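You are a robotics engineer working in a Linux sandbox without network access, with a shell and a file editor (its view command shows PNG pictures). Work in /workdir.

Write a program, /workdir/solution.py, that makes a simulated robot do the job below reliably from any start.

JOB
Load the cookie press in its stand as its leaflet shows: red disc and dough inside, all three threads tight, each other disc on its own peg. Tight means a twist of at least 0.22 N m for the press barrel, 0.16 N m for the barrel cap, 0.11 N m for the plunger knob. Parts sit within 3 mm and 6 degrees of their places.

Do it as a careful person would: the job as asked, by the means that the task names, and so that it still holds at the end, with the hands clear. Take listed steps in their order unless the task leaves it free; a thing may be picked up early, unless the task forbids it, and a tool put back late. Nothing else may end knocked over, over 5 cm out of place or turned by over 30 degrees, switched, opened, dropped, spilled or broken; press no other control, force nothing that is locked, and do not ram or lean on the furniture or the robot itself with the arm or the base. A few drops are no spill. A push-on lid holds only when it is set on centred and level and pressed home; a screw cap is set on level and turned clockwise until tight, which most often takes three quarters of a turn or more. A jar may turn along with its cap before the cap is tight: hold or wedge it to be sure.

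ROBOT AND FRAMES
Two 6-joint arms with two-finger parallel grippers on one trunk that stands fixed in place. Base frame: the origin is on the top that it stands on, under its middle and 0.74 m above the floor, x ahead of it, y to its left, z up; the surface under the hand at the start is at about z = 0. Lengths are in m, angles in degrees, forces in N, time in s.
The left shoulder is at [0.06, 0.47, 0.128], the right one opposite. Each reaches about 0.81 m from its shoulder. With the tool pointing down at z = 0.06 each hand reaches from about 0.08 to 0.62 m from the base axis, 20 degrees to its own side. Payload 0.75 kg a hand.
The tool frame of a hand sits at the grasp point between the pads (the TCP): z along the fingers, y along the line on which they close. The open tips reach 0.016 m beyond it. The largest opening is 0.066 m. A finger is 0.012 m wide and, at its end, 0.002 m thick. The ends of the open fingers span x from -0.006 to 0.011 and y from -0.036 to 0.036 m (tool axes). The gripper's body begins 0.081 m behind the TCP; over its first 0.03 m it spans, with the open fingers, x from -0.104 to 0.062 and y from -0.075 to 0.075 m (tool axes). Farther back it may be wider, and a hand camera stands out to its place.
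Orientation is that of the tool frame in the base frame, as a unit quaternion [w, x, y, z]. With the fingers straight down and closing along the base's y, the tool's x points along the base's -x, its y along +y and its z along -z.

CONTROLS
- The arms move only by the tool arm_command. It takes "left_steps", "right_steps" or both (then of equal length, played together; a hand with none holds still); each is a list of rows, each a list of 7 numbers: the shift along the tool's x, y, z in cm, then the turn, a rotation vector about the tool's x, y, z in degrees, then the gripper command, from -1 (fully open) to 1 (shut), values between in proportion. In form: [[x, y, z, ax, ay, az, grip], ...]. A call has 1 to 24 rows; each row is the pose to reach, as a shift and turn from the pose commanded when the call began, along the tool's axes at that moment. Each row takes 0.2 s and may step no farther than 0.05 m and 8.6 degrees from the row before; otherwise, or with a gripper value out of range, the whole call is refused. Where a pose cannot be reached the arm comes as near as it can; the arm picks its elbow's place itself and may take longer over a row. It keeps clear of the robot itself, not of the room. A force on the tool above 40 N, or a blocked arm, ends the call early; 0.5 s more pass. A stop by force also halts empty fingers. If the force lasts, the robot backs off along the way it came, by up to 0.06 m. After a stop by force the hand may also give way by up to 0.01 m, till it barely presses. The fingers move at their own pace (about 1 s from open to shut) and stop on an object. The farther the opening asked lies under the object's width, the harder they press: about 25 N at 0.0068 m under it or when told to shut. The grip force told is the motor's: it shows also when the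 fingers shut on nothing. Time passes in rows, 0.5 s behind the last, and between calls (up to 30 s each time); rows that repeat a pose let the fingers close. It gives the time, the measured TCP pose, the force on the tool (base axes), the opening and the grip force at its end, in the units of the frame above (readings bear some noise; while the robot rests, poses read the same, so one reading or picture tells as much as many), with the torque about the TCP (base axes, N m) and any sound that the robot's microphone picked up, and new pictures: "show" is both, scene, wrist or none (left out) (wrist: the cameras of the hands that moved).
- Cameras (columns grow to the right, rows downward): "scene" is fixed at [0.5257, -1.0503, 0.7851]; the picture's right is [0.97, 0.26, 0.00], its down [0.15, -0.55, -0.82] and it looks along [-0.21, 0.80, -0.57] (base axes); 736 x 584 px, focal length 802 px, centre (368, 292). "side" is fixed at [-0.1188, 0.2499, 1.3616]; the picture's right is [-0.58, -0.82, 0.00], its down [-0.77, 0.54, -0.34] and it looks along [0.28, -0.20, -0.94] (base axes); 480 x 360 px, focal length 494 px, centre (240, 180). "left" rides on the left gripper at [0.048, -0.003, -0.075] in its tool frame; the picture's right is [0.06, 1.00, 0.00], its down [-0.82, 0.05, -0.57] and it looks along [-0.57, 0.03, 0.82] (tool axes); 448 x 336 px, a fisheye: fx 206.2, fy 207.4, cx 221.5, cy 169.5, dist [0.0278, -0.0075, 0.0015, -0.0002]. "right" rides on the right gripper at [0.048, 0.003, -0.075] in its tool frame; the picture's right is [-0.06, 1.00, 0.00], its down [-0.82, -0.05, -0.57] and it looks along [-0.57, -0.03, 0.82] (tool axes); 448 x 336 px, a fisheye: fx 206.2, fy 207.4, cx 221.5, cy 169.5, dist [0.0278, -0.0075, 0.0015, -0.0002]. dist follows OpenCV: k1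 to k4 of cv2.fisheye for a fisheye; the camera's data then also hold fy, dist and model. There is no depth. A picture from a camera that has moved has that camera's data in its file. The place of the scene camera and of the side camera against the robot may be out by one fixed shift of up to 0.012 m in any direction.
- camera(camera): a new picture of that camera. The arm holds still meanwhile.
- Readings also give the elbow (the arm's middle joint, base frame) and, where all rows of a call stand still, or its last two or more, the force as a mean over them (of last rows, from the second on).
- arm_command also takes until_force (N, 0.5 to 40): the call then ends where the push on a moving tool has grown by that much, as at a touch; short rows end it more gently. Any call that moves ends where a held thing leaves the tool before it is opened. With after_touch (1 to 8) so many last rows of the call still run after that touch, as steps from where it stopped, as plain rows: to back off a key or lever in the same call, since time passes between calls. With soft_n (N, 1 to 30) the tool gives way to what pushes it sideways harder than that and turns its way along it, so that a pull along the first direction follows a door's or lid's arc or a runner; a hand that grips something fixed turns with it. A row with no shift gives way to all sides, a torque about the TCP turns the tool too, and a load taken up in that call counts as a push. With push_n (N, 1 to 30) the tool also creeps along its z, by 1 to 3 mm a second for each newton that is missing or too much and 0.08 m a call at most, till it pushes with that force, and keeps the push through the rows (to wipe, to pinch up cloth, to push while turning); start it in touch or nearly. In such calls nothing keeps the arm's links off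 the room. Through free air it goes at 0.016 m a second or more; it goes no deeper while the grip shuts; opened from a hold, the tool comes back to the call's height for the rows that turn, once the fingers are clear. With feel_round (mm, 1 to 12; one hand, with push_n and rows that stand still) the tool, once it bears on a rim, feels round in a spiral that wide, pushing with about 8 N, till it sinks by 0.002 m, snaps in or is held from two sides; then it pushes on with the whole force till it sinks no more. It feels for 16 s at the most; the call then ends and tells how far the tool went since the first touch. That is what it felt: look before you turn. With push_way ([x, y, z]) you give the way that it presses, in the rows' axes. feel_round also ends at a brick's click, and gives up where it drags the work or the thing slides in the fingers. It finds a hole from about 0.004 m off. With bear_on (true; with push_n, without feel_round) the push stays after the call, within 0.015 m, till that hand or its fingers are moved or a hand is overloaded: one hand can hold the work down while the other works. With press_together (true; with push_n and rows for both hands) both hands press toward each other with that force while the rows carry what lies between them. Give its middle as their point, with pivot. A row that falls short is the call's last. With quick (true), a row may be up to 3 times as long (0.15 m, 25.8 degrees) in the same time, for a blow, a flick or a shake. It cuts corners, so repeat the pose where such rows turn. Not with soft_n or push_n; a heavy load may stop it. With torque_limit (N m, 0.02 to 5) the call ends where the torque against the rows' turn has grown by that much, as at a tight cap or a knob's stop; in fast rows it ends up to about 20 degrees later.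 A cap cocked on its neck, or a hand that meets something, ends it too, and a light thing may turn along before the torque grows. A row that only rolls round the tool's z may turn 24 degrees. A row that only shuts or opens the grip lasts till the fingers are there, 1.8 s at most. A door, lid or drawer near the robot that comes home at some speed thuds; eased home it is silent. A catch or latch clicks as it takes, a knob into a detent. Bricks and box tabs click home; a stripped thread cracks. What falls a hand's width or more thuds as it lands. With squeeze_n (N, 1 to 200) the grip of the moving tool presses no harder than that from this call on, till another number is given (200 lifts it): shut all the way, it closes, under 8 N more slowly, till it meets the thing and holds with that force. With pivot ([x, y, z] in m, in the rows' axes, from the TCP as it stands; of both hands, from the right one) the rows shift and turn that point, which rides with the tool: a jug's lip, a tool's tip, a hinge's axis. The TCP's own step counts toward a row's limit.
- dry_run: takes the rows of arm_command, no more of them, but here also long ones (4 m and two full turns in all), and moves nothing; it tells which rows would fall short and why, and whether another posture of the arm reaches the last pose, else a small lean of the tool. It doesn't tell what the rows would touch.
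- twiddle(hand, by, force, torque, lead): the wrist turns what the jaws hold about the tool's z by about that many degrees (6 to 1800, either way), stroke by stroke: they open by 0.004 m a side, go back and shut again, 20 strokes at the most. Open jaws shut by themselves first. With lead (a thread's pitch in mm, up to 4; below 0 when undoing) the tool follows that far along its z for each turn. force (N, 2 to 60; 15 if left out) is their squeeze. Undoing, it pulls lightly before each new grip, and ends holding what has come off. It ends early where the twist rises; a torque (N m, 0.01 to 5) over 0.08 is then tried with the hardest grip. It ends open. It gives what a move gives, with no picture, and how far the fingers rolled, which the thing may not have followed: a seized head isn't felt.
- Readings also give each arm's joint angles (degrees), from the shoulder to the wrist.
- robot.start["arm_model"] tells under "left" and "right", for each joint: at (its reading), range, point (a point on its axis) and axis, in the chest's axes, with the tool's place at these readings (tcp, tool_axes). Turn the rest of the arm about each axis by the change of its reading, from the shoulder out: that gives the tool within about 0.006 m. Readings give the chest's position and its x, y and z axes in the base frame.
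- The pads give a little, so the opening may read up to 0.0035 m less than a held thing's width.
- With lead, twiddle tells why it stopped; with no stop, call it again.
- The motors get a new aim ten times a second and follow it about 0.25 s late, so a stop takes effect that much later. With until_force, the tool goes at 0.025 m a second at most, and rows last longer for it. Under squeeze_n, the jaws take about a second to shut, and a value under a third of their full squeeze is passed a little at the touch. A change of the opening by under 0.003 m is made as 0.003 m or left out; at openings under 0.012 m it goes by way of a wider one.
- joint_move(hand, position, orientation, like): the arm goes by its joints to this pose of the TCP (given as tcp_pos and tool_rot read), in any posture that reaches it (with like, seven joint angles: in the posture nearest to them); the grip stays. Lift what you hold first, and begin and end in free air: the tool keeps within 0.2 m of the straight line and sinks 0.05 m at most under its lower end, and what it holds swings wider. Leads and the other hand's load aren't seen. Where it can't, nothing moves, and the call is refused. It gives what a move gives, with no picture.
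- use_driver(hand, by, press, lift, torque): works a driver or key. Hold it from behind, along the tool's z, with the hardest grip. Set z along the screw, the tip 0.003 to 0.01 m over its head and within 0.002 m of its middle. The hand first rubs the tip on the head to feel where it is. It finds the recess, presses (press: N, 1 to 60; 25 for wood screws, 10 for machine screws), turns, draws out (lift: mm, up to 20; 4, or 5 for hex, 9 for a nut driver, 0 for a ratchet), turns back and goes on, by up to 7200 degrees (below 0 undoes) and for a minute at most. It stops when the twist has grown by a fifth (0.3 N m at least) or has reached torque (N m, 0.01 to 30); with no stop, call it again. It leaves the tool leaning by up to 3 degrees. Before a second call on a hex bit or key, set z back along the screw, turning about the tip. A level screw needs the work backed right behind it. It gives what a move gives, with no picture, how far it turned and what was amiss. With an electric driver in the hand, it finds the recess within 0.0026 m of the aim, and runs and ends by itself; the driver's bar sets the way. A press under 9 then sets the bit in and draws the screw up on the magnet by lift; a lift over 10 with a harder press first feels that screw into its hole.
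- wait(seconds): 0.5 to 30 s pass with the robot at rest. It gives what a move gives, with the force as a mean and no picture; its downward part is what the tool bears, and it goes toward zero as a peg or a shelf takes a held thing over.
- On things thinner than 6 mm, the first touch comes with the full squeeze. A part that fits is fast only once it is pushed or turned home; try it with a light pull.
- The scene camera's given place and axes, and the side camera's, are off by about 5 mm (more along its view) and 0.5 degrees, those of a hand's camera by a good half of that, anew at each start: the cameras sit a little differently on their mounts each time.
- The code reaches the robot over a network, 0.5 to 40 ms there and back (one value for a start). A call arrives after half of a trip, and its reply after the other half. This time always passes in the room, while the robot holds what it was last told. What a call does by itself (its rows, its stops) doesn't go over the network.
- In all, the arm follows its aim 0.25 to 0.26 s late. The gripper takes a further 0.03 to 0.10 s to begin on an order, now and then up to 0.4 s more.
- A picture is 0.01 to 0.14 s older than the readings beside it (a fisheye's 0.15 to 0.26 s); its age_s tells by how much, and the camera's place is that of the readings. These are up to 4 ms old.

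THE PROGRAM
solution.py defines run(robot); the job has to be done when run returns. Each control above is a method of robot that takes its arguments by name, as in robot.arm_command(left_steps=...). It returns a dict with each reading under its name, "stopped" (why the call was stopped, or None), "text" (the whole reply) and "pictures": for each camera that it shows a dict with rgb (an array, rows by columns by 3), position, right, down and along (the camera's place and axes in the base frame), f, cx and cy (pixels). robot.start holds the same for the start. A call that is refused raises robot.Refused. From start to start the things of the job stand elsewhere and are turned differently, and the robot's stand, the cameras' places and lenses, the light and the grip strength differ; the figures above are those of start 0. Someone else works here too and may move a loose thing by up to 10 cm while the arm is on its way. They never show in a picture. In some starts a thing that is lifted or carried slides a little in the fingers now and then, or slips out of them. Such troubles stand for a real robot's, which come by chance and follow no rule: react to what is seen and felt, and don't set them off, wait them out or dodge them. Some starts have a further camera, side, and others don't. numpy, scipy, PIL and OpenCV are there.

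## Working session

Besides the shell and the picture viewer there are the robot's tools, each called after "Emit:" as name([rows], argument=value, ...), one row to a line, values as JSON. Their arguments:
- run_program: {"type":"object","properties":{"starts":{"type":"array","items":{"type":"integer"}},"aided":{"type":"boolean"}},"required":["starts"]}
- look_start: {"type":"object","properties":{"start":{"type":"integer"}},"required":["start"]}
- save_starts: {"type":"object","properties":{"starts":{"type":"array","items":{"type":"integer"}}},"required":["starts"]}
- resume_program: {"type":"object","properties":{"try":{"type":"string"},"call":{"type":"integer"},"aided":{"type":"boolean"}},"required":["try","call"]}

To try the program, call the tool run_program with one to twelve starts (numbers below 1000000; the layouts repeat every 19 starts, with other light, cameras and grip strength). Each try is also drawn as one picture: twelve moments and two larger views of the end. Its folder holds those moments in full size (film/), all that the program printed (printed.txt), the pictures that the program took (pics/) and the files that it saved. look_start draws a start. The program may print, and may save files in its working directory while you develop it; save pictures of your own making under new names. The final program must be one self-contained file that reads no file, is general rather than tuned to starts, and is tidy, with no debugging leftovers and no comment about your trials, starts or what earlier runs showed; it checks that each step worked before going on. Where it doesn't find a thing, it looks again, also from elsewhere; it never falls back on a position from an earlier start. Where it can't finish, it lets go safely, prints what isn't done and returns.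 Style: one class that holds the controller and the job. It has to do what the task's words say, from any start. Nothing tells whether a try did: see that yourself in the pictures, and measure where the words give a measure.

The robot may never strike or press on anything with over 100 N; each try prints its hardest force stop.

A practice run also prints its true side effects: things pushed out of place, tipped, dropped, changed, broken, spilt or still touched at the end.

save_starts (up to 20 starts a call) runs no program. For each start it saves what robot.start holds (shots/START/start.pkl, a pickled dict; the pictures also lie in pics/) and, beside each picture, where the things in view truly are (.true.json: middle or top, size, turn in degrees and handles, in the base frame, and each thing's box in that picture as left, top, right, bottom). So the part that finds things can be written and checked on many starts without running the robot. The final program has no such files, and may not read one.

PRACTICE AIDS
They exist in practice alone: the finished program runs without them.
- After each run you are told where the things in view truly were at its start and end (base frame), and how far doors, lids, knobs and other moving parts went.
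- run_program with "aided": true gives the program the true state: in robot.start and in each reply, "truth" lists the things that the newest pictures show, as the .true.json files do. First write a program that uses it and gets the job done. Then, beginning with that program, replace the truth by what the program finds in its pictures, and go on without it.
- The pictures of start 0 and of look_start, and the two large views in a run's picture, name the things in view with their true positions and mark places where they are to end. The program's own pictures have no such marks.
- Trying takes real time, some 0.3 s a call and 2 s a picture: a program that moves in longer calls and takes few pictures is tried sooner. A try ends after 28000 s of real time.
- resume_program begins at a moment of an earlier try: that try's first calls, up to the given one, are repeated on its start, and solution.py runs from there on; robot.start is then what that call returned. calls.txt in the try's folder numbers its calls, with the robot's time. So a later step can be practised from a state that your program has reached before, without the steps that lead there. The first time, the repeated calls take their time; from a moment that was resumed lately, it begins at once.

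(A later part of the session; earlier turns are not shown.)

```bash
cd /workdir && cat src/d_see.py src/d_see2.py
```

```text
    # ------------------------------------------------------------ seeing

    def look(self, arm):
        """A picture from a hand's camera, taken at rest."""
        self.note(self.robot.wait(seconds=0.5))
        picture = self.robot.camera(camera=arm.name)["pictures"][arm.name]
        axes = Rotation.from_matrix(np.c_[picture["right"], picture["down"], picture["along"]]).as_matrix()
        view = SimpleNamespace(
            arm=arm, read=arm.read, rgb=picture["rgb"], margin=3 if arm.calibrated else 9,
            seat=inverse(self.forward(arm, arm.read)) @ pose(picture["position"], axes),
            focal=np.array([picture["f"], picture["fy"]]), centre=np.array([picture["cx"], picture["cy"]]),
            lens=np.r_[picture["dist"][::-1], 1.0])
        view.pose = self.camera_pose(view, arm.offsets, arm.mount)
        view.tool = self.tool(arm)
        view.free = open_pixels(view, view.tool, arm.gap)
        view.rgb = balanced(view.rgb, view.free)
        arm.view = view
        return view

    def camera_pose(self, view, offsets, mount):
        return self.forward(view.arm, view.read + offsets) @ view.seat @ nudge(mount)

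    def viewpoint(self, arm, target, axes, distance, sight=(-0.27, 0, 0.96)):
        """A clear posture with these tool axes that has a point along `sight` from the camera, or None."""
        q = self.solve(arm, pose(target - axes @ (CAMERA + distance * np.array(sight)), axes))
        return q if q is not None and abs(q[4]) > 15 * DEG and self.clearance(arm, [q])[0] > 0.025 else None

    def overlook(self, arm, target, distances, pitches=(0, 15, 30, 45), yaw=None):
        """A picture of a point, taken past the fingers and past what they hold."""
        yaw = self.bearing(arm, target) if yaw is None else yaw
        sights = [(-0.1, 0.56, 0.82), (-0.1, -0.56, 0.82)] if arm.held else [(-0.27, 0, 0.96)]
        for aside, pitch, distance, sight in product((0, 30, -30, 60, -60), pitches, distances, sights):
            q = self.viewpoint(arm, target, pointing(yaw + aside * DEG, pitch * DEG), distance, sight)
            if q is not None:
                self.travel(arm, q)
                arm.view = self.without(self.look(arm), [arm.held] if arm.held else [])
                return arm.view
        raise Trouble(f"the {arm.name} camera has no view of {target.round(2)}")

    def without(self, view, names):
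        for name in names:
            view = hide(view, apply(self.places[name], hull_points(name)))
        return view

    def bearing(self, arm, point):
        return heading(point[:2] - arm.shoulder[:2])

    def sight_stand(self, view, guess=None):
        """The stand's pose as one picture shows it, or None."""
        if guess is None:
            guess = stand_guess(view)
            guesses, reaches = [guess, guess @ on_table(0, 0, np.pi)], (14, 10, 6, 4, 2.5, 2.5)
        else:
            guesses, reaches = [guess], (10, 6, 4, 2.5, 2.5)
        fits = [fit([view], stand_shape, each, [0.02] * 3 + [0.08] * 3, reaches) for each in guesses]
        best = max(fits, key=lambda each: each.support)
        return best if best.support > 85 and best.share > 0.72 else None

    def adjust(self, sightings):
        """Fit joint offsets, camera mounts and the stand's place to its sightings; returns how far each is off."""
        stand = self.stand
        spread = np.r_[np.tile(np.r_[np.array([1, 1, 1.5, 3, 3, 3]) * DEG, 0.002, 0.002, 0.003, [0.4 * DEG] * 3], 2), 1, 1, 1]

        def errors(x):
            frame = on_table(*x[24:26]) @ stand @ on_table(0, 0, x[26])
            rows = []
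            for view, seen, weight in sightings:
                own = x[:12] if view.arm is self.arms[0] else x[12:24]
                measured = self.camera_pose(view, own[:6], own[6:]) @ seen
                error = weight @ np.r_[frame[:3, 3] - measured[:3, 3], as_nudge(frame @ inverse(measured))[3:]]
                rows.append(error / (1 + error @ error / 30) ** 0.25)
            return np.r_[np.concatenate(rows), x / spread]

        start = np.r_[np.concatenate([np.r_[arm.offsets, arm.mount] for arm in self.arms]), 0, 0, 0]
        result = least_squares(errors, start, x_scale=np.minimum(spread, 0.01), max_nfev=12)
        for arm, own in zip(self.arms, result.x[:24].reshape(2, 12)):
            arm.offsets, arm.mount = own[:6], own[6:]
        self.stand = on_table(*result.x[24:26]) @ stand @ on_table(0, 0, result.x[26])
        return np.array([length((self.camera_pose(view, view.arm.offsets, view.arm.mount) @ seen - self.stand)[:2, 3])
                         for view, seen, _ in sightings])

    def record(self, view, sighting):
        """What `adjust` needs of a sighting: the stand in the camera's frame and the weight of that."""
        floor = np.diag([0.00015] * 3 + [0.05 * DEG] * 3) ** 2
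        spread = np.linalg.inv(sighting.information + np.eye(6)) + floor
        return view, inverse(view.pose) @ sighting.pose, np.linalg.cholesky(np.linalg.inv(spread)).T

    def find_stand(self, arm):
        """Look over the table from one place after another till the stand shows whole."""
        targets = [np.array([x, y * arm.side, 0]) for x, y in ((0.27, 0), (0.25, 0.12), (0.35, 0), (0.17, 0), (0.3, -0.1), (0.3, 0.25))]
        if self.stand is not None:
            targets.insert(0, self.stand[:3, 3])
        for target in targets:
            for _ in range(2):
                postures = [self.viewpoint(arm, target, pointing(self.bearing(arm, target), pitch * DEG), distance)
                            for pitch in (0, 10, 20, 30) for distance in (0.3, 0.26, 0.34)]
                postures = [q for q in postures if q is not None]
                if not postures:
                    break
                self.travel(arm, postures[0])
                view = self.look(arm)
                sighting = self.sight_stand(view)
                if sighting:
                    return view, sighting
                target = stand_guess(view)[:3, 3]
        raise Trouble("the stand is not to be seen")

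    def show_stand(self, arm, sightings):
        """Show a hand's camera the stand from many sides; False if the stand has moved meanwhile."""
        for spin, pitch, lean in ((0, 10, 25), (60, 30, 10), (115, 5, 0), (60, 0, -15), (0, 40, 0), (0, -8, 0),
                                  (-60, 0, 15), (-115, 5, 0), (-60, 30, -10), (0, 10, -25)):
            target = apply(self.stand, STAND_TOP * UP)
            postures = [self.viewpoint(arm, target, turn_z(self.bearing(arm, target)) @ turn((lean * DEG, 0, 0))
                                       @ pointing(0, (pitch + more) * DEG) @ turn_z(spin * DEG), distance)
                        for more in (0, 8, 16, 24) for distance in (0.23, 0.26, 0.3)]
            postures = [q for q in postures if q is not None]
            if postures:
                self.travel(arm, postures[0])
                view = self.look(arm)
                sighting = self.sight_stand(view, self.stand) or self.sight_stand(view)
                if sighting:
                    sightings.append(self.record(view, sighting))
                    if self.adjust(sightings).max() > 0.012:
                        return False
        return sum(view.arm is arm for view, _, _ in sightings) > 5

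    def calibrate(self):
        """Learn how the readings are off. The first arm also looks last, to be sure that the stand kept still."""
        for _ in range(5):
            sightings = []
            for turn_number, arm in enumerate(self.arms + self.arms[:1]):
                self.park(self.other(arm))
                view, sighting = self.find_stand(arm)
                if not sightings:
                    self.stand = on_table(*sighting.pose[:2, 3], heading(sighting.pose[:, 0]))
                sightings.append(self.record(view, sighting))
                misfits = self.adjust(sightings)
                if turn_number == 2 and misfits[-1] < 0.002 and np.sort(misfits)[-3] < 0.002:
                    return
                if turn_number == 2 or not self.show_stand(arm, sightings):
                    break
                arm.calibrated = True
        raise Trouble("the arms could not be calibrated")

    # ------------------------------------------------------------ finding and measuring things

    def survey(self, shift=0.0):
        """Look over the whole table and find the leaflet and every loose part."""
        views = []
        for arm in self.arms:
            self.park(self.other(arm))
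            for x, y in ((0.56, 0), (0.5, 0.1), (0.5, 0.3), (0.3, 0.3), (0.3, 0.1), (0.1, 0.1)):
                with suppress(Trouble):
                    target = np.array([x + shift, (y + shift) * arm.side, 0])
                    views.append(self.overlook(arm, target, (0.32, 0.36), (0, 10, 20, 30, 40, 50)))
        if self.leaflet is None:
            guesses = likely_poses(views, leaflet_shape, pose(), np.arange(-14, 15, 2) * DEG, LEAFLET_AREA, 0.004)
            fits = [fit(views, leaflet_shape, guess, (0.01, 0.02, 1e-4, 1e-4, 1e-4, 0.05)) for _, guess in guesses]
            self.leaflet = max(fits, key=lambda each: each.support).pose
        loose = [name for name in PARTS if name not in self.placed and all(arm.held != name for arm in self.arms)]
        missing = [name for name in loose if not self.spot(views, name)]
        discs = [frame[:2, 3] for name, frame in self.places.items() if name != "dough" and self.on_tray(frame)]
        if len(discs) > 1:
            self.rails = np.linalg.svd(discs - np.mean(discs, axis=0))[2][0]
        return missing

    def spot(self, views, name, bounds=TABLE):
        """Search pictures for a loose part and note its place; False if it isn't there."""
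        across, up = np.meshgrid(np.linspace(-1, 1, 9), np.linspace(0, 1, 7))
        sheet = np.stack([up * LEAFLET_DEPTH, across * LEAFLET_HALF_WIDTH, up * LEAFLET_HEIGHT], axis=-1).reshape(-1, 3)
        views = [self.without(hide(view, apply(self.leaflet, sheet)), self.placed) for view in views]
        shape, best, place = part_shape(name), 0.7, None
        for rank, (rest, yaws) in enumerate(resting_poses(name)):
            for score, guess in likely_poses(views, shape, rest, yaws, bounds, count=8):
                centre = middle(name, guess)
                rim = circle(0.028, min(centre[2], 0.015), None, centre=centre[:2], count=12).points
                showing = [view for view in views if sample(view.free, project(view, rim)[None]).mean() > 0.8]
                fits = [fit([view], shape, guess, LOOSE, (4, 2.5, 2.5), pose(centre))
                        for view in sorted(showing, key=lambda view: length(view.pose[:3, 3] - centre))[:3]]
                if fits:
                    scatter = length(np.std([each.pose[:3, 3] for each in fits], axis=0))
                    merit = np.mean([each.share for each in fits]) + 0.3 * score - 15 * scatter - 0.05 * rank
                    if merit > best:
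                        best, place = merit, max(fits, key=lambda each: each.support).pose
        if place is None:
            return False
        if name == "barrel" and place[:3, 2] @ self.places.get(name, place)[:3, 2] < 0:
            place = place @ END_FOR_END
        self.places[name] = place
        self.lost.discard(name)
        return True

    def search(self, arm, name):
        """Find a part that isn't where it was: first near there, then all over the table."""
        with suppress(Trouble, KeyError):
            centre = middle(name, self.places[name]) * (1, 1, 0)
            views = [self.look(arm), self.overlook(arm, centre, (0.3, 0.26, 0.34))]
            if self.spot(views, name, centre[:2] + [[-0.16], [0.16]]):
                return
        if all(name in self.survey(shift) for shift in (0.0, 0.05, -0.05)):
            raise Trouble(f"the {name} part is not to be seen")

    def fit_part(self, view, name, doubt):
        fits = [fit([view], part_shape(name), self.places[name], doubt, reaches) for reaches in ((5, 2.5, 2.5), (14, 8, 4, 2.5, 2.5))]
        return max(fits, key=lambda each: each.support)

    def sight(self, view, name, doubt):
        """A part's pose as a picture shows it, or None if it isn't near its place."""
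        seen = self.fit_part(view, name, doubt)
        return seen.pose if shows(name, seen) else None

    def sight_held(self, arm):
        """Measure how the held part sits between the pads, where it may have slid or turned."""
        view = self.look(arm)
        shape = held_dough_shape(arm.grasp[1, :3], arm.gap) if arm.held == "dough" else part_shape(arm.held)
        pads, grasp = view.tool @ pose(PAD), pose(-PAD) @ arm.grasp
        fits = [fit([view], shape, pads @ grasp, GRIPPED, (6, 3, 2.5), pads)]
        if fits[0].share < 0.85:
            slides = 0.005 * np.array([(0, 0, 0), (1, 0, 0), (-1, 0, 0), (0, 0, 1), (0, 0, -1), (0, 0, 2)])
            fits += [fit([view], shape, pads @ pose(slide, turn_y(angle * DEG)) @ grasp, GRIPPED, (8, 4, 2.5), pads)
                     for slide, angle in product(slides, (0, -12, 12, -24, 24))]
        changes = [as_nudge(inverse(pads) @ each.pose @ inverse(grasp)) for each in fits]
        best = fits[np.argmax([each.share - 8 * length(x[:3]) - 0.25 * length(x[3:]) for each, x in zip(fits, changes)])]
        if shows(arm.held, best):
            arm.grasp, self.places[arm.held] = inverse(view.tool) @ best.pose, best.pose

    def sight_rod(self, arm):
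        """Measure the plunger's rod across the line of sight of the last picture, and return its place."""
        view, frame = self.without(arm.view, [arm.held]), self.places["plunger"]
        pivot = on_table(*frame[:2, 3], heading(frame[:3, 3] - view.pose[:3, 3]))
        seen = fit([view], rod_shape, frame, (1e-4, 0.003, 1e-4, 1e-4, 1e-4, 1e-4), (9, 5, 2.5, 2.5), pivot)
        if seen.support > 3:
            self.places["plunger"] = seen.pose
        return self.places["plunger"][:3, 3].copy()

    def fit_stand(self, view):
        level = on_table(*self.stand[:2, 3], heading(self.stand[:, 0]))
        return fit([self.without(view, self.placed)], stand_shape, level, (0.01, 0.01, 0.001, 0.003, 0.003, 0.05))

    def stand_has_moved(self, arm):
        """Whether the last picture, taken past a held part, shows that the stand isn't at its place."""
        seen = self.fit_stand(self.without(arm.view, [arm.held]))
        return seen.visible > 20 and (seen.share < 0.4 or length((seen.pose - self.stand)[:2, 3]) > 0.008)

    def track_stand(self, view):
        """Update the place of the stand and of all that is on it; False if it isn't near its place."""
        seen = self.fit_stand(view)
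        if seen.share < 0.65 or seen.support < 25:
            return False
        self.move_stand(seen.pose)
        return True

    def move_stand(self, frame):
        stand = on_table(*frame[:2, 3], heading(frame[:, 0]), frame[2, 3])
        for name in self.placed:
            self.places[name] = stand @ inverse(self.stand) @ self.places[name]
        self.stand = stand

    def view_stand(self, arm, point, pitches, yaw=None):
        """A close picture of a point of the stand's frame, wherever the stand may have got to."""
        for _ in range(3):
            view = self.overlook(arm, apply(self.stand, point), (0.17, 0.2, 0.24, 0.28), pitches, yaw)
            if self.track_stand(view):
                return view
            self.move_stand(self.find_stand(arm)[1].pose)
        raise Trouble("the stand does not keep its place")

    def sight_placed(self, view, name):
        """Measure a part that is in the stand, and return the middle of its top."""
        seen = self.sight(view, name, SEATED)
        if seen is None:
            raise Trouble(f"the {name} part is not in its place")
        self.places[name][:2, 3] = apply(seen, PARTS[name].height * UP)[:2]
        return self.places[name][:2, 3].copy()

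    def is_seated(self, arm, name):
        """Look whether a part sits in its place. If it lies near it instead, that is noted."""
        part = PARTS[name]
        seat = THREADS[name].seat if name in self.tight else part.seat
        view = self.view_stand(arm, np.array([*PEGS.get(name, (WELL_X, 0)), seat + part.height / 2]), (30, 15, 45, 0))
        self.places[name] = frame = self.home(name, seat)
        if name in ("red", "dough"):
            disc = np.median(tint(view, "red", self.home("red", PARTS["dough"].seat), 0.019))
            if name == "red":
                return disc > 0.6 and (tint(view, "red", self.home("red", PARTS["red"].rim), 0.03) > 0.8).mean() < 0.2
            return disc < 0.16 and np.median(tint(view, "wood", shifted(frame, part.height * UP), 0.01)) > 0.15
        seen = self.sight(view, name, JUST_PUT)
        if seen is None:
            return False
        error = seen[:3, 3] - frame[:3, 3]
        if length(error[:2]) < 0.0035 and abs(error[2]) < 0.0045 and tilt(seen) < 5 * DEG:
            return True
        self.places[name] = seen
        return False
```

```bash
cd /workdir && cat src/e_hands.py src/e_hands2.py
```

```text
    # ------------------------------------------------------------ choosing grasps

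    def stance(self, arm, frame, grasp, rise, ignore, gap=OPENING):
        """The best tool pose for holding a part at `frame`, with a free way up by `rise`, and its cost.

        On the drainer, fingers that close along its rails would land on them.
        """
        rails = self.rails * (abs(frame[2, 3] - DRAINER_TOP) < 0.003)
        best = SimpleNamespace(cost=np.inf)
        for spin in np.arange(0, 360, 15) * DEG:
            tool = frame @ on_table(0, 0, spin) @ inverse(grasp)
            path = [self.solve(arm, shifted(tool, z * UP)) for z in (0, rise / 2, rise)]
            if abs(tool[2, 1]) > 0.2 or any(q is None for q in path):
                continue
            q = np.array(path)
            cost = (0.8 * np.abs(q[:, 3]).max() + 0.25 * np.abs(q[:, 5]).max() + 6 * max(abs(rails @ tool[:2, 1]) - 0.55, 0)
                    + 6 * max(25 * DEG - np.abs(q[:, 4]).min(), 0) + 2 * max(30 * DEG - q[:, 2].min(), 0))
            if cost < best.cost and np.ptp(q, axis=0).max() < 50 * DEG:
                room = self.clearance(arm, path, ignore, gap, landing=True).min()
                cost += 150 * max(0.015 - room, 0) if room > 0.001 else np.inf
                if cost < best.cost:
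                    best = SimpleNamespace(cost=cost, tool=tool, spin=spin, q=path[0], room=room)
        return best

    def home(self, name, z):
        """A part's upright pose over its place, with its foot at the height `z`."""
        receiver = PARTS[name].receiver
        if receiver == "stand":
            return self.stand @ on_table(*PEGS.get(name, (WELL_X, 0)), z=z)
        return on_table(*self.places[receiver][:2, 3], z=z + self.stand[2, 3])

    @staticmethod
    def clear_height(name):
        """The height at which a part's foot is well clear of all that it goes into or over."""
        return PARTS["knob" if name == "cap" else name].rim + 0.025

    def home_stance(self, arm, name, grasp, ignore=()):
        part = PARTS[name]
        rise = self.clear_height(name) - part.release
        beneath = [name] if name in PEGS else [name, *self.placed]
        return self.stance(arm, self.home(name, part.release), grasp, rise, [*beneath, *ignore], part.opening)

    def choose_grasp(self, name, frame, homeward=True):
        """The arm and grasp that best take a part from `frame` and, if `homeward`, bring it to its place."""
        part = PARTS[name]
        leans = {"barrel": (75, 65, -75), "knob": (30, 20, 40)}.get(name, (0, 15, 30, 45, -20, 58))
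        frames = [frame, frame @ END_FOR_END] if name == "barrel" and not self.barrel_end_known else [frame]
        ignore = [name, "arm", *self.placed] if self.on_stand(frame) else [name, "arm"]
        best = SimpleNamespace(cost=np.inf)
        for arm, (rank, lean), frame in product(self.arms, enumerate(leans), frames):
            grasp = grasp_frame(part.grip, lean * DEG)
            pick = self.stance(arm, frame, grasp, self.headroom(name, frame) + 0.035, ignore)
            cost = 0.4 * rank + pick.cost
            if cost < best.cost and homeward:
                cost += self.home_stance(arm, name, grasp, ["arm"]).cost
            if cost < best.cost:
                best = SimpleNamespace(cost=cost, arm=arm, grasp=grasp, frame=frame, tool=pick.tool)
        return best

    @staticmethod
    def on_tray(frame):
        return bool(0.002 < frame[2, 3] < 0.016)

    def on_stand(self, frame):
        return (np.abs(apply(inverse(self.stand), frame[:3, 3])[:2]) < STAND_HALF).all()

    @staticmethod
    def headroom(name, frame):
        """How far over its grasp the fingertips are clear of a part."""
        part = PARTS[name]
        return (part.radius if tilt(frame) > 45 * DEG else part.height - part.grip) + 0.012

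    # ------------------------------------------------------------ taking and putting

    def close_in(self, arm, name, tool, heights, doubt=LOOSE):
        """Come down toward a grasp, following the part by eye. Returns the tool's pose for the grasp, or None."""
        for height in heights:
            for _ in range(4):
                self.settle(arm, shifted(tool, height * UP), 0.0015)
                seen = self.sight(self.look(arm), name, doubt)
                if seen is None:
                    return None
                corrected = seen @ inverse(self.places[name]) @ tool
                moved, tool, self.places[name] = length((corrected - tool)[:3, 3]), corrected, seen
                if moved < 0.004:
                    break
        return tool

    def take(self, name):
        """Pick a part up, if possible in a grasp that can bring it to its place. Returns the arm."""
        for _ in range(5):
            plan = self.choose_grasp(name, self.places[name])
            if np.isinf(plan.cost):
                plan = self.choose_grasp(name, self.places[name], homeward=False)
            if np.isinf(plan.cost):
                raise Trouble(f"no hand can get at the {name} part")
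            arm, self.places[name] = plan.arm, plan.frame
            low = self.headroom(name, plan.frame)
            self.park(self.other(arm))
            self.set_fingers(arm, OPENING)
            self.travel(arm, self.solve(arm, shifted(plan.tool, (low + 0.035) * UP)))
            tool = self.close_in(arm, name, plan.tool, (low + 0.035, low))
            if tool is not None and self.grasp(arm, name, tool, low):
                return arm
            self.search(arm, name)
        raise Trouble(f"the {name} part could not be picked up")

    def grasp(self, arm, name, tool, low):
        """Go down round a part, shut the fingers and lift; False if they don't hold it."""
        part = PARTS[name]
        self.settle(arm, shifted(tool, low * UP))
        if self.sink(arm, tool) < 0.004:
            self.set_fingers(arm, 0, DOUGH_SQUEEZE if name == "dough" else 200)
            if abs(arm.gap - part.width + 0.001) < 0.004:
                arm.held, arm.grasp = name, inverse(self.tool(arm)) @ self.places[name]
                arm.grasp[1, 3] -= apply(arm.grasp, part.grip * UP)[1]
                self.trays += [self.places[name][:3, 3]] * self.on_tray(self.places[name])
            else:
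                self.set_fingers(arm, OPENING)
        self.glide(arm, shifted(tool, (low + 0.035) * UP), 0.01, free=False)
        return arm.held is not None

    def release(self, arm):
        name, arm.held = arm.held, None
        self.set_fingers(arm, PARTS[name].opening)
        self.lift(arm, self.headroom(name, self.places[name]) + (0.045 if name == "cap" else 0.015))

    def free_spots(self, name):
        """Points of the table with room for a part, the nearest to the well first."""
        spots = table_grid(0.03, 0, np.array([[0.1, -0.3], [0.52, 0.4]])).reshape(-1, 3)
        rooms = [length(np.maximum(np.abs(apply(inverse(self.stand), spots)[:, :2]) - STAND_HALF, 0)),
                 -apply(inverse(self.leaflet), spots)[:, 0], length(spots) - 0.06]
        rooms += [length((spots - arm.shoulder)[:, :2]) - 0.12 for arm in self.arms]
        trays = self.trays + [frame[:3, 3] for frame in self.places.values() if self.on_tray(frame)]
        rooms += [length((spots - tray)[:, :2]) - 0.06 for tray in trays]
        rooms += [length((spots - middle(other, frame))[:, :2]) - self.extent(other)
                  for other, frame in self.places.items() if other != name]
        spots = spots[np.min(rooms, axis=0) > self.extent(name) + 0.025]
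        return spots[np.argsort(length(spots - self.home("ring", 0)[:3, 3]))]

    @staticmethod
    def extent(name):
        part = PARTS[name]
        return np.hypot(part.radius, part.height / 2) if name == "barrel" else part.radius

    def set_down(self, arm):
        """Put the held part on a free spot of the table from which a hand can bring it to its place."""
        name, arm.held = arm.held, None
        rest, yaws = (resting_poses(name)[0][0], np.arange(0, 360, 45) * DEG) if name == "barrel" else (pose(), (0,))
        rise, best, tool = self.headroom(name, rest) + 0.035, np.inf, None
        for rank, spot in enumerate(self.free_spots(name)[::2]):
            for yaw in yaws:
                frame = on_table(*spot[:2], yaw) @ rest
                stance = self.stance(arm, frame, arm.grasp, rise, [name, "arm"])
                if stance.cost < best and (cost := stance.cost + min(self.choose_grasp(name, frame).cost, 50)) < best:
                    best, tool = cost, stance.tool
            if best < 2 + 0.3 * rank:
                break
        arm.held = name
        if tool is None:
            raise Trouble(f"there is no room to put the {name} part down")
        self.travel(arm, self.solve(arm, shifted(tool, rise * UP)))
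        self.settle(arm, shifted(tool, 0.01 * UP), 0.003)
        self.sink(arm, shifted(tool, -0.001 * UP), 0.003)
        self.release(arm)
        self.places[name] = tool @ arm.grasp

    def lift(self, arm, rise):
        q = self.joints(arm)
        path = self.straight(arm, q, shifted(self.tool(arm), rise * UP), 0.01)
        self.follow(arm, path or [self.raised(arm, q, z) for z in np.linspace(0, rise, 6)[1:]], free=False)

    def carrying(self, arm, frame, yaw):
        """The tool's pose that has the held part upright at `frame`, with the hand's heading `yaw`."""
        tool = pose(frame[:3, 3]) @ inverse(arm.grasp)
        return about(frame[:3, 3], (yaw + np.pi / 2 - heading(tool[:3, 1])) * UP) @ tool

    def ease(self, arm, tool, depth):
        """Enter a close fit edge first: dip one edge past the rim, slide till it bears, and come upright.

        `tool` has the held part upright with its foot at the rim.
        """
        part, foot = PARTS[arm.held], apply(tool, arm.grasp[:3, 3])
        outward = -1 if arm.held == "cap" else 1
        dip = min(depth, 0.006)
        keys = np.array([(8 * DEG, -0.003, 0.004), (8 * DEG, -0.003, -0.7 * dip), (8 * DEG, 0.0015, -dip),
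                         (0, 0.0015, -dip), (0, 0.0005, -depth)])
        keys = np.vstack([keys[:1]] + [np.linspace(a, b, 5)[1:] for a, b in zip(keys, keys[1:])])
        options = []
        for way in np.cross(tool[:3, 1], UP) * [[1], [-1]]:
            poses = [shifted(about(foot + part.radius * way, angle * np.cross(UP, way)) @ tool, outward * slide * way + z * UP)
                     for angle, slide, z in keys]
            path = [self.solve(arm, each, self.joints(arm), bend=0.5 * LEAST_BEND) for each in poses]
            if all(q is not None for q in path):
                room = self.clearance(arm, path[8:9], [arm.held, *self.placed], landing=True)[0]
                options.append((min(room, 0.02) + 0.01 * path[0][2], poses[0], path))
        if not options:
            return self.glide(arm, shifted(tool, -depth * UP), 0.002, free=False)
        _, first, path = max(options, key=lambda option: option[0])
        self.settle(arm, first, 0.001, point=arm.grasp[:3, 3])
        return self.follow(arm, path[1:], free=False)

    def enter(self, arm, yaw, offset, rim, floor, eased):
        """Lower the held part from over `rim` toward `floor`. Returns the height at which its foot then shows."""
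        name = arm.held
        self.settle(arm, self.carrying(arm, self.home(name, rim + 0.012), yaw), 0.004)
        self.sight_held(arm)
        if self.stand_has_moved(arm):
            return np.inf
        if name == "knob":
            self.sight_rod(arm)
        tool = shifted(self.carrying(arm, self.home(name, rim), yaw), offset)
        if eased:
            self.ease(arm, tool, rim - floor)
        else:
            self.settle(arm, shifted(tool, 0.005 * UP), point=arm.grasp[:3, 3])
        self.sink(arm, shifted(tool, (floor - rim) * UP), 0.002)
        self.sight_held(arm)
        return self.places[name][2, 3] - self.stand[2, 3]

    def barrel_has_caught(self, arm):
        """Only one end of the barrel is caught by the ring's thread; the other hand's camera sees how deep it is."""
        watcher = self.other(arm)
        view = self.view_stand(watcher, np.array([WELL_X, 0, 0.06]), (30, 15, 45, 0))
        self.park(watcher)
        if length(self.sight_placed(view, "ring") - self.places["barrel"][:2, 3]) > 0.008:
            raise Trouble("the barrel is not in the ring")
        seats = PARTS["barrel"].seat, THREADS["barrel"].seat
        fits = [fit([view], part_shape("barrel"), self.home("barrel", z), (4e-4, 4e-4, 0.004, 0.03, 0.03, 1e-4), (2.5, 2.5)) for z in seats]
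        return max(fits, key=lambda each: each.support).pose[2, 3] - self.stand[2, 3] > np.mean(seats)

    def knob_has_caught(self, arm):
        """Raised and moved from side to side, a knob that has caught its thread takes the rod along."""
        tool, rod = self.tool(arm), []
        for aside in (0, 0.004, -0.004, 0):
            self.glide(arm, shifted(tool, 0.016 * UP + aside * tool[:3, 1]), 0.004, free=False)
            if aside:
                self.look(arm)
                rod.append(self.sight_rod(arm))
        caught = length(rod[0] - rod[1]) > 0.0012
        if caught:
            self.places["plunger"][:3, 3] = np.mean(rod, axis=0)
            self.sink(arm, tool, 0.004)
        return caught

    def insert(self, arm):
        """Bring the held part to its place and let it go."""
        name, yaw = arm.held, None
        part = PARTS[name]
        floor = THREADS[name].seat - 0.003 if name == "barrel" else max(part.release - 0.001, part.rim - 0.012)
        step = 0.0012 if name == "knob" else 0.0015
        for ahead, aside in ((0, 0), (0, 0), (1, 0), (-1, 0), (0, 1), (0, -1), (2, 0), (-2, 0), (1, 1), (-1, -1), (1, -1), (-1, 1)):
            if yaw is None:
                self.sight_held(arm)
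                yaw = self.aim_at_home(arm)
                above = self.carrying(arm, self.home(name, self.clear_height(name)), yaw)
                self.travel(arm, self.solve(arm, above, bend=0.5 * LEAST_BEND))
            offset = turn_z(yaw) @ (ahead, aside, 0) * step
            foot = self.enter(arm, yaw, offset, ROD_ENTRY, ROD_ENTRY - 0.016, False) if name == "cap" else 0
            if foot < ROD_ENTRY - 0.012:
                foot = self.enter(arm, yaw, offset, part.rim, floor, name in ("ring", "barrel", "plunger", "cap"))
            if foot < max(part.release, floor) + 0.0035 and (name != "knob" or self.knob_has_caught(arm)):
                break
            self.lift(arm, self.clear_height(name) - self.places[name][2, 3])
            if np.isinf(foot) or name != "knob":
                yaw = None
        else:
            raise Trouble(f"the {name} part does not go into its place")
        if name == "barrel" and not self.barrel_has_caught(arm):
            self.lift(arm, 0.04)
            arm.grasp, self.barrel_end_known = arm.grasp @ END_FOR_END, True
            raise Trouble("the barrel's thread did not catch, so its other end goes down")
        self.sink(arm, shifted(self.tool(arm), min(self.home(name, part.release)[2, 3] - self.places[name][2, 3], 0) * UP))
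        self.release(arm)

    def aim_at_home(self, arm):
        """Measure what is to receive the held part, and return the heading that the hand is to have there."""
        name = arm.held
        part = PARTS[name]
        stance = self.home_stance(arm, name, arm.grasp)
        if not np.isinf(stance.cost):
            point = np.array([*PEGS.get(name, (WELL_X, 0)), min(part.rim, 0.12)])
            view = self.view_stand(arm, point, (0, 15, 30, 45), heading(stance.tool[:3, 1]) - np.pi / 2)
            if name == "knob":
                self.places["plunger"][:2, 3] = self.sight_placed(view, "cap")
                self.sight_rod(arm)
            elif part.receiver != "stand":
                self.sight_placed(view, part.receiver)
            stance = self.home_stance(arm, name, arm.grasp)
        if np.isinf(stance.cost):
            raise Trouble(f"the {arm.name} hand cannot bring the {name} part to its place")
        return heading(stance.tool[:3, 1]) - np.pi / 2
```

```bash
cd /workdir && cat src/f_screw.py src/g_job.py src/z_run.py; cat build.py x2.py e5.py ed.py
```

```text
    # ------------------------------------------------------------ screwing

    def sweeps(self, arm, name):
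        """For a hand that turns a part: each lean with its postures in clockwise order, None where there is none."""
        frame = pose(self.places[name][:3, 3])
        for lean in np.array([0, 12, 22, 35]) * DEG:
            grasp = grasp_frame(THREADS[name].grip, lean, TURNING_PAD)
            spins = self.bearing(arm, frame[:3, 3]) + np.arange(160, -161, -10) * DEG
            tools = [frame @ on_table(0, 0, spin) @ inverse(grasp) for spin in spins]
            postures = [self.solve(arm, tool) if self.solve(arm, shifted(tool, 0.035 * UP)) is not None else None for tool in tools]
            postures = [q if q is not None and abs(q[4]) > 20 * DEG
                        and self.clearance(arm, [q], ["arm", *self.placed], OPENING)[0] > 0.01 else None for q in postures]
            yield lean, postures

    def holds(self, arm, name):
        """The ways in which a hand can come in from the side and hold a thread's base."""
        thread = THREADS[name]
        frame = on_table(*self.places[name][:2, 3])
        for lean, aside in product(thread.leans, np.arange(-75, 76, 15) * DEG):
            yaw = self.bearing(arm, frame[:3, 3]) + aside
            tool = frame @ on_table(0, 0, yaw + np.pi * (lean < 0)) @ inverse(grasp_frame(thread.height, lean * DEG))
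            back = turn_z(yaw) @ (-0.06, 0, 0.01)
            path = [self.solve(arm, shifted(tool, share * back)) for share in (0, 0.5, 1)]
            if all(q is not None for q in path) and np.ptp(path, axis=0).max() < 45 * DEG:
                room = self.clearance(arm, path, ["arm", thread.base, "red", "dough"], PARTS[thread.base].opening, True).min()
                cost = 0.5 * abs(path[0][3]) + 6 * max(20 * DEG - abs(path[0][4]), 0) + 150 * max(0.012 - room, 0)
                if room > 0.001:
                    yield SimpleNamespace(arm=arm, tool=tool, back=back, q=path[0], cost=cost)

    def choose_screwing(self, name):
        """The holding hand's way in, and the turning hand's first posture and stroke beside it."""
        best = SimpleNamespace(cost=np.inf)
        for arm in self.arms:
            holds = list(self.holds(self.other(arm), name))
            for lean, postures in self.sweeps(arm, name):
                spheres = [None if q is None else self.spheres(arm, q, OPENING) for q in postures]
                for hold in holds:
                    others = self.spheres(hold.arm, hold.q, PARTS[THREADS[name].base].opening)
                    first = None
                    for k, own in enumerate(spheres):
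                        if own is None or (length(own[:, None, :3] - others[:, :3]) - own[:, 3:] - others[:, 3]).min() < 0.01:
                            first = None
                        elif first is None or np.abs(postures[k] - postures[k - 1]).max() > 25 * DEG:
                            first = k
                        elif k - first > 4 and (cost := hold.cost + 4 * lean + 25 / (k - first)) < best.cost:
                            best = SimpleNamespace(cost=cost, arm=arm, hold=hold, q=postures[first], stroke=(k - first) * 10 * DEG)
        if np.isinf(best.cost):
            raise Trouble(f"the hands cannot get at the {name} part together")
        return best

    def wind_up(self, arm, name, path):
        """Turn on step by step till the wrist feels the twist that is wanted.

        A stop on torque is of no use here: the hand runs past it and comes back, which loosens the thread.
        """
        twists = [0, 0]
        for q in path:
            self.follow(arm, [q], free=False)
            twists.append(self.reply[arm.name + "_wrist_torque"][2])
            if np.mean(twists[-3:]) > THREADS[name].torque:
                return True
        return False

    def stroke(self, arm, holder, name, tool, angle, winding):
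        """Grip a part and turn it clockwise, briskly or `winding` it up. Returns whether the twist ended that.

        The plunger's thin rod slips in the holding hand before the knob is tight, so the knob is
        wound up with a growing push: then the dough holds the plunger's head as well.
        """
        thread = THREADS[name]
        pitch = (PARTS[name].seat - thread.seat) / thread.turns / (2 * np.pi)
        if self.sink(arm, tool) > 0.004:
            raise Trouble(f"the fingers do not get round the {name} part")
        self.set_fingers(arm, 0)
        before = self.tool(arm)
        self.press(arm, 0.002)
        self.set_fingers(holder, 0)
        for hand, part in ((arm, name), (holder, thread.base)):
            if abs(hand.gap - PARTS[part].width + 0.001) > 0.004:
                raise Trouble(f"the {hand.name} hand does not hold the {part} part")
        axis, path = apply(before, (0, 0, TURNING_PAD[2])), [self.joints(arm)]
        for turned in np.linspace(0, angle, 2 + int(angle / ((4 if winding else 7) * DEG)))[1:]:
            push = np.interp(turned / DEG, (0, 30, 100), (0, 0.01, 0.023)) if winding and name == "knob" else 0
            goal = shifted(about(axis, -turned * UP) @ before, -(0.002 + pitch * turned + push) * UP)
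            q = self.solve(arm, goal, path[-1], bend=0.5 * LEAST_BEND)
            if q is None or np.abs(q - path[-1]).max() > 25 * DEG:
                break
            path.append(q)
        if winding:
            ended = self.wind_up(arm, name, path[1:])
        else:
            ended = "torque" in (self.follow(arm, path[1:], free=False, torque_limit=thread.torque) or "")
        turned = (heading(before[:3, 1]) - heading(self.tool(arm)[:3, 1]) + 10 * DEG) % (2 * np.pi) - 10 * DEG
        self.turns[name] += turned / (2 * np.pi)
        self.set_fingers(holder, PARTS[thread.base].opening)
        self.set_fingers(arm, OPENING)
        return ended

    def screw(self, name):
        """Bring one hand in to hold a thread's base while the other turns the part tight."""
        thread, mark = THREADS[name], "barrel" if name == "barrel" else "cap"
        plan = self.choose_screwing(name)
        arm, holder = plan.arm, plan.hold.arm
        self.park(arm)
        self.set_fingers(arm, OPENING)
        self.set_fingers(holder, PARTS[thread.base].opening)
        planned = self.places[name][:3, 3].copy()
        view = self.view_stand(holder, np.array([WELL_X, 0, thread.height]), (30, 15, 45, 0))
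        shift = np.r_[self.sight_placed(view, mark) - planned[:2], 0]
        if length(shift) > 0.008:
            raise Trouble(f"the {mark} part has moved")
        hold = shifted(plan.hold.tool, shift)
        self.travel(holder, self.solve(holder, shifted(hold, plan.hold.back)))
        try:
            for share in (0.7, 0):
                self.settle(holder, shifted(hold, share * plan.hold.back), back=0.2 * plan.hold.back)
            self.turn_tight(arm, holder, name, mark, plan.q, inverse(self.forward(arm, plan.q)) @ pose(planned), plan.stroke)
        finally:
            self.set_fingers(holder, PARTS[thread.base].opening)
            self.set_fingers(arm, OPENING)
            self.lift(arm, 0.03)
            self.glide(holder, shifted(hold, plan.hold.back), 0.01, free=False)
        self.places[name] = self.home(name, thread.seat)
        self.tight.append(name)

    def turn_tight(self, arm, holder, name, mark, q, grasp, angle):
        """Run a part down its thread stroke by stroke, and wind it up when it is near its seat."""
        thread, part = THREADS[name], PARTS[name]
        low = part.height - thread.grip + 0.012
        self.travel(arm, self.solve(arm, shifted(pose(self.places[name][:3, 3]) @ inverse(grasp), (low + 0.012) * UP), q))
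        stopped = False
        for _ in range(4 + int(max(thread.turns - self.turns[name], 0) * 2 * np.pi / angle + 1)):
            left = (thread.turns - self.turns[name]) * 2 * np.pi
            axis = self.sight_placed(self.without(self.look(arm), [name] if name != mark else []), mark)
            foot = np.interp(self.turns[name], (0, thread.turns), (part.seat, thread.seat))
            self.places[name] = on_table(*axis, z=self.stand[2, 3] + foot)
            tool = self.places[name] @ inverse(grasp)
            self.settle(arm, shifted(tool, low * UP), 0.0007 if name == "cap" else 0.0012)
            winding = stopped or left < 30 * DEG
            stopped = self.stroke(arm, holder, name, tool, min(angle, 100 * DEG if winding else left - 12 * DEG), winding)
            self.lift(arm, low + 0.012 - self.miss(arm, tool)[2])
            if winding and stopped:
                return
            self.swing(arm, self.solve(arm, shifted(tool, (low + 0.012) * UP), q))
        raise Trouble(f"the {name} part does not come tight")

    # ------------------------------------------------------------ the job

    def put(self, name):
        """Take a part, bring it to its place and see that it sits there."""
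        if name in self.lost or name not in self.places:
            arm = min(self.arms, key=lambda each: length(self.tool(each)[:3, 3] - self.places.get(name, self.stand)[:3, 3]))
            last = self.places.get(name)
            if last is not None and self.on_stand(last):
                if self.is_seated(arm, name):
                    return self.placed.append(name)
                self.places[name] = last
            self.search(arm, name)
        arm = self.take(name)
        self.insert(arm)
        if not self.is_seated(arm, name):
            if np.allclose(self.places[name], self.home(name, PARTS[name].seat)):
                self.lose(name)
            raise Trouble(f"the {name} part does not sit in its place")
        self.placed.append(name)

    def recover(self):
        """Free both hands."""
        for arm in self.arms:
            if arm.held:
                self.set_down(arm)
            self.set_fingers(arm, OPENING)

    def attempt(self, step, *arguments):
        """Do a step, and after trouble free the hands and begin it again."""
        for attempts_left in range(7, -1, -1):
            try:
                self.recover()
                return step(*arguments)
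            except (Trouble, self.robot.Refused) as trouble:
                if not attempts_left:
                    raise
                print(f"Trying again: {trouble}.")

    def load_press(self):
        self.attempt(self.calibrate)
        self.attempt(self.survey)
        for name in PARTS:
            self.attempt(self.put, name)
            if name in THREADS:
                self.attempt(self.screw, name)

    def work(self):
        """Do the job; whatever comes of it, end with empty hands that are out of the way."""
        try:
            self.load_press()
        except (Trouble, self.robot.Refused) as trouble:
            print(f"Giving up: {trouble}.")
        for step, *arguments in ((self.recover,), *((self.park, arm) for arm in self.arms)):
            with suppress(Trouble, self.robot.Refused):
                step(*arguments)
        undone = [f"place the {name} part" for name in PARTS if name not in self.placed]
        undone += [f"tighten the {name} part" for name in THREADS if name not in self.tight]
        print(f"Not done: {', '.join(undone)}." if undone else "The cookie press is loaded.")


def run(robot):
    CookiePressLoader(robot).work()
import sys,glob
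parts=sorted(glob.glob('src/[a-y]_*.py'))
s=''.join(open(p).read() for p in parts)
open('core.py','w').write(s)
if len(sys.argv)>1: s+='\n'+open('devbase.py').read()+''.join('\n'+open(f).read() for f in sys.argv[1:])
else: s+=open('src/z_run.py').read()
open('solution.py','w').write(s)

_fit=fit; FITLOG=[]
def fit(views,shape,frame,doubt,*a,**k):
    r=_fit(views,shape,frame,doubt,*a,**k); FITLOG.append(r); return r
def lastfits(n=2): return ' '.join(f'{r.share:.2f}/{r.visible:.0f}' for r in FITLOG[-n:])
class Job(Dev):
    def rel(s,name):
        t,st=s.true(name),s.true('stand')
        if not t or not st: return None
        F=on_table(*st['centre'][:2],st['yaw']*DEG); p=apply(inverse(F),t['centre'])[:2]-PEGS.get(name,(WELL_X,0))
        return f"{name} {(p*1000).round(1)} z{t['foot_top_z'][0]*1000:.0f} t{t['tilt']} y{t['yaw']:.0f}"
    def report(s,*names):
        s.robot.camera(camera='scene'); print('  TRUTH',' | '.join(str(s.rel(n)) for n in names or s.placed))
    def err(s,name,F):
        t,st=s.true(name),s.true('stand')
        if not t or F is None: return None
        return ((middle(name,F)-t['centre'])*1000).round(1)
    def sight(s,view,name,doubt):
        r=super().sight(view,name,doubt); s.views[-1]['tag']=name; s.views[-1]['seen']=r
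        print(f'   [{s.robot.n}] sight',name,lastfits(),'err',s.err(name,r),'tilt',None if r is None else round(tilt(r)/DEG,1)); return r
    def sight_held(s,arm):
        g=arm.grasp; r=super().sight_held(arm); n=arm.held; s.views[-1]['tag']='held'; s.views[-1]['seen']=s.places[n]; t=s.true(n)
        print(f'   [{s.robot.n}] held',n,lastfits(),'change',((apply(arm.grasp,PARTS[n].grip*UP)-apply(g,PARTS[n].grip*UP))*1000).round(1),round(length(arm.grasp[:3,2]-g[:3,2])/DEG,1),'err',s.err(n,s.places[n]),'foot',round(s.places[n][2,3]*1000,1),'tilt',round(tilt(s.places[n])/DEG,1),t and t['tilt'],'F',s.reply[arm.name+'_wrist_force']); return r
    def track_stand(s,view):
        r=super().track_stand(view); st=s.true('stand')
        print(f'   [{s.robot.n}] stand',r,lastfits(1),'err',((s.stand[:3,3]-[*st['centre'][:2],0])*1000).round(1),round(wrapped(heading(s.stand[:,0])-st['yaw']*DEG)/DEG,1)); return r
    def choose_grasp(s,name,frame,homeward=True):
        p=super().choose_grasp(name,frame,homeward)
        if sys._getframe(1).f_code.co_name=='take': print(' plan',name,round(p.cost,2),*(() if np.isinf(p.cost) else (p.arm.name,'lean',round(np.arctan2(-p.grasp[0,2],-p.grasp[2,2])/DEG))))
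        return p
    def choose_screwing(s,name):
        p=super().choose_screwing(name); print(' plan screw',name,round(p.cost,2),p.arm.name,'lean',round(180-tilt(s.forward(p.arm,p.q))/DEG),'stroke',round(p.stroke/DEG),'holder',(p.hold.q/DEG).round(),'lean',round(180-tilt(p.hold.tool)/DEG)); return p
    def stroke(s,arm,holder,name,tool,angle,winding):
        t=s.turns[name]; r=super().stroke(arm,holder,name,tool,angle,winding); x=s.robot.log[-3][3]; print(f'   [{s.robot.n}] stroke',round((s.turns[name]-t)*360),r,'wind',winding,'Fz',x[arm.name+'_wrist_force'][2],'Mz',x[arm.name+'_wrist_torque'][2],'gf',x[arm.name+'_gripper_force'],x[holder.name+'_gripper_force'],end=''); s.report(name,THREADS[name].base); return r
    def wind_up(s,arm,name,path):
        k=len(s.robot.log); r=super().wind_up(arm,name,path); L=[x[3] for x in s.robot.log[k:]]
        print('   wind',name,r,'M',[round(100*x[arm.name+'_wrist_torque'][2]) for x in L],'H',[round(-100*x[s.other(arm).name+'_wrist_torque'][2]) for x in L[-5:]],'F',[round(x[arm.name+'_wrist_force'][2]) for x in L[::3]]); return r
    def survey(s,*a):
        r=super().survey(*a); print(' survey missing',r,' '.join(f'{n}:{length(s.err(n,F)):.0f}' for n,F in s.places.items() if s.true(n))); return r
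    def put(c,n):
        super().put(n); c.report(); c.checkpoint(n)
    def screw(c,n):
        super().screw(n); c.report(); c.checkpoint(n+'_tight')
    def sight_rod(s,arm):
        b=s.places['plunger'][:3,3].copy(); r=super().sight_rod(arm); print(f'   [{s.robot.n}] rod',lastfits(1),((r-b)*1e3).round(1),'err',s.err('plunger',s.places['plunger'])); return r
    def stand_has_moved(s,arm):
        r=super().stand_has_moved(arm); print(f'   [{s.robot.n}] moved?',r,lastfits(1),((FITLOG[-1].pose-s.stand)[:3,3]*1e3).round(1)); return r
    def barrel_has_caught(s,arm):
        r=super().barrel_has_caught(arm); print(f'   [{s.robot.n}] caught?',r,lastfits(2),[round((f.pose[2,3]-s.stand[2,3])*1e3,1) for f in FITLOG[-2:]],s.rel('barrel')); return r
    def is_seated(s,arm,name):
        r=super().is_seated(arm,name); v=arm.view; x=''
        if name in('red','dough'): x=[round(float(np.median(a)),2) for a in (tint(v,'red',s.home('red',.031),.019),tint(v,'red',s.home('red',.042),.03),tint(v,'wood',s.home('red',.091),.01))]
        elif s.views[-1].get('seen') is not None: x=((s.views[-1]['seen']-s.home(name,PARTS[name].seat))[:3,3]*1e3).round(1)
        print(f'   [{s.robot.n}] seated?',name,r,x); return r
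    def load_press(c):
        if not c.arms[1].calibrated: c.attempt(c.calibrate); c.checkpoint('cal')
        if not c.places: c.attempt(c.survey); c.checkpoint('survey')
        for n in PARTS:
            if n not in c.placed: c.attempt(c.put,n)
            if n in THREADS and n not in c.tight: c.attempt(c.screw,n)
def drive(c):
    t0=time.time(); out=sys.stdout; sys.stdout=open('log.txt','w',buffering=1)
    try: c.work(); c.report()
    except Exception: traceback.print_exc(file=sys.stdout,chain=False); c.checkpoint('fail')
    sys.stdout.close(); sys.stdout=out; c.dump(); L=open('log.txt').read().split('\n')
    print('\n'.join([l[:150] for l in L if l.startswith(('Trying','Giving','Not done','The cookie','REFUSED'))][:12]+[l[:400] for l in L[-2:-1]]))
    print('real',round(time.time()-t0),'calls',c.robot.n,'t',c.reply['t'])
def run(robot):
    drive(Job(robot))
def edit(p,*pairs):
    p='/workdir/'+p; s=open(p).read()
    for a,b in pairs:
        if isinstance(a,tuple):
            i=s.index(a[0]); j=s.index(a[1],i) if a[1] else len(s); s=s[:i]+b+s[j:]
        else:
            assert a in s,(p,a); s=s.replace(a,b)
    open(p,'w').write(s)
```

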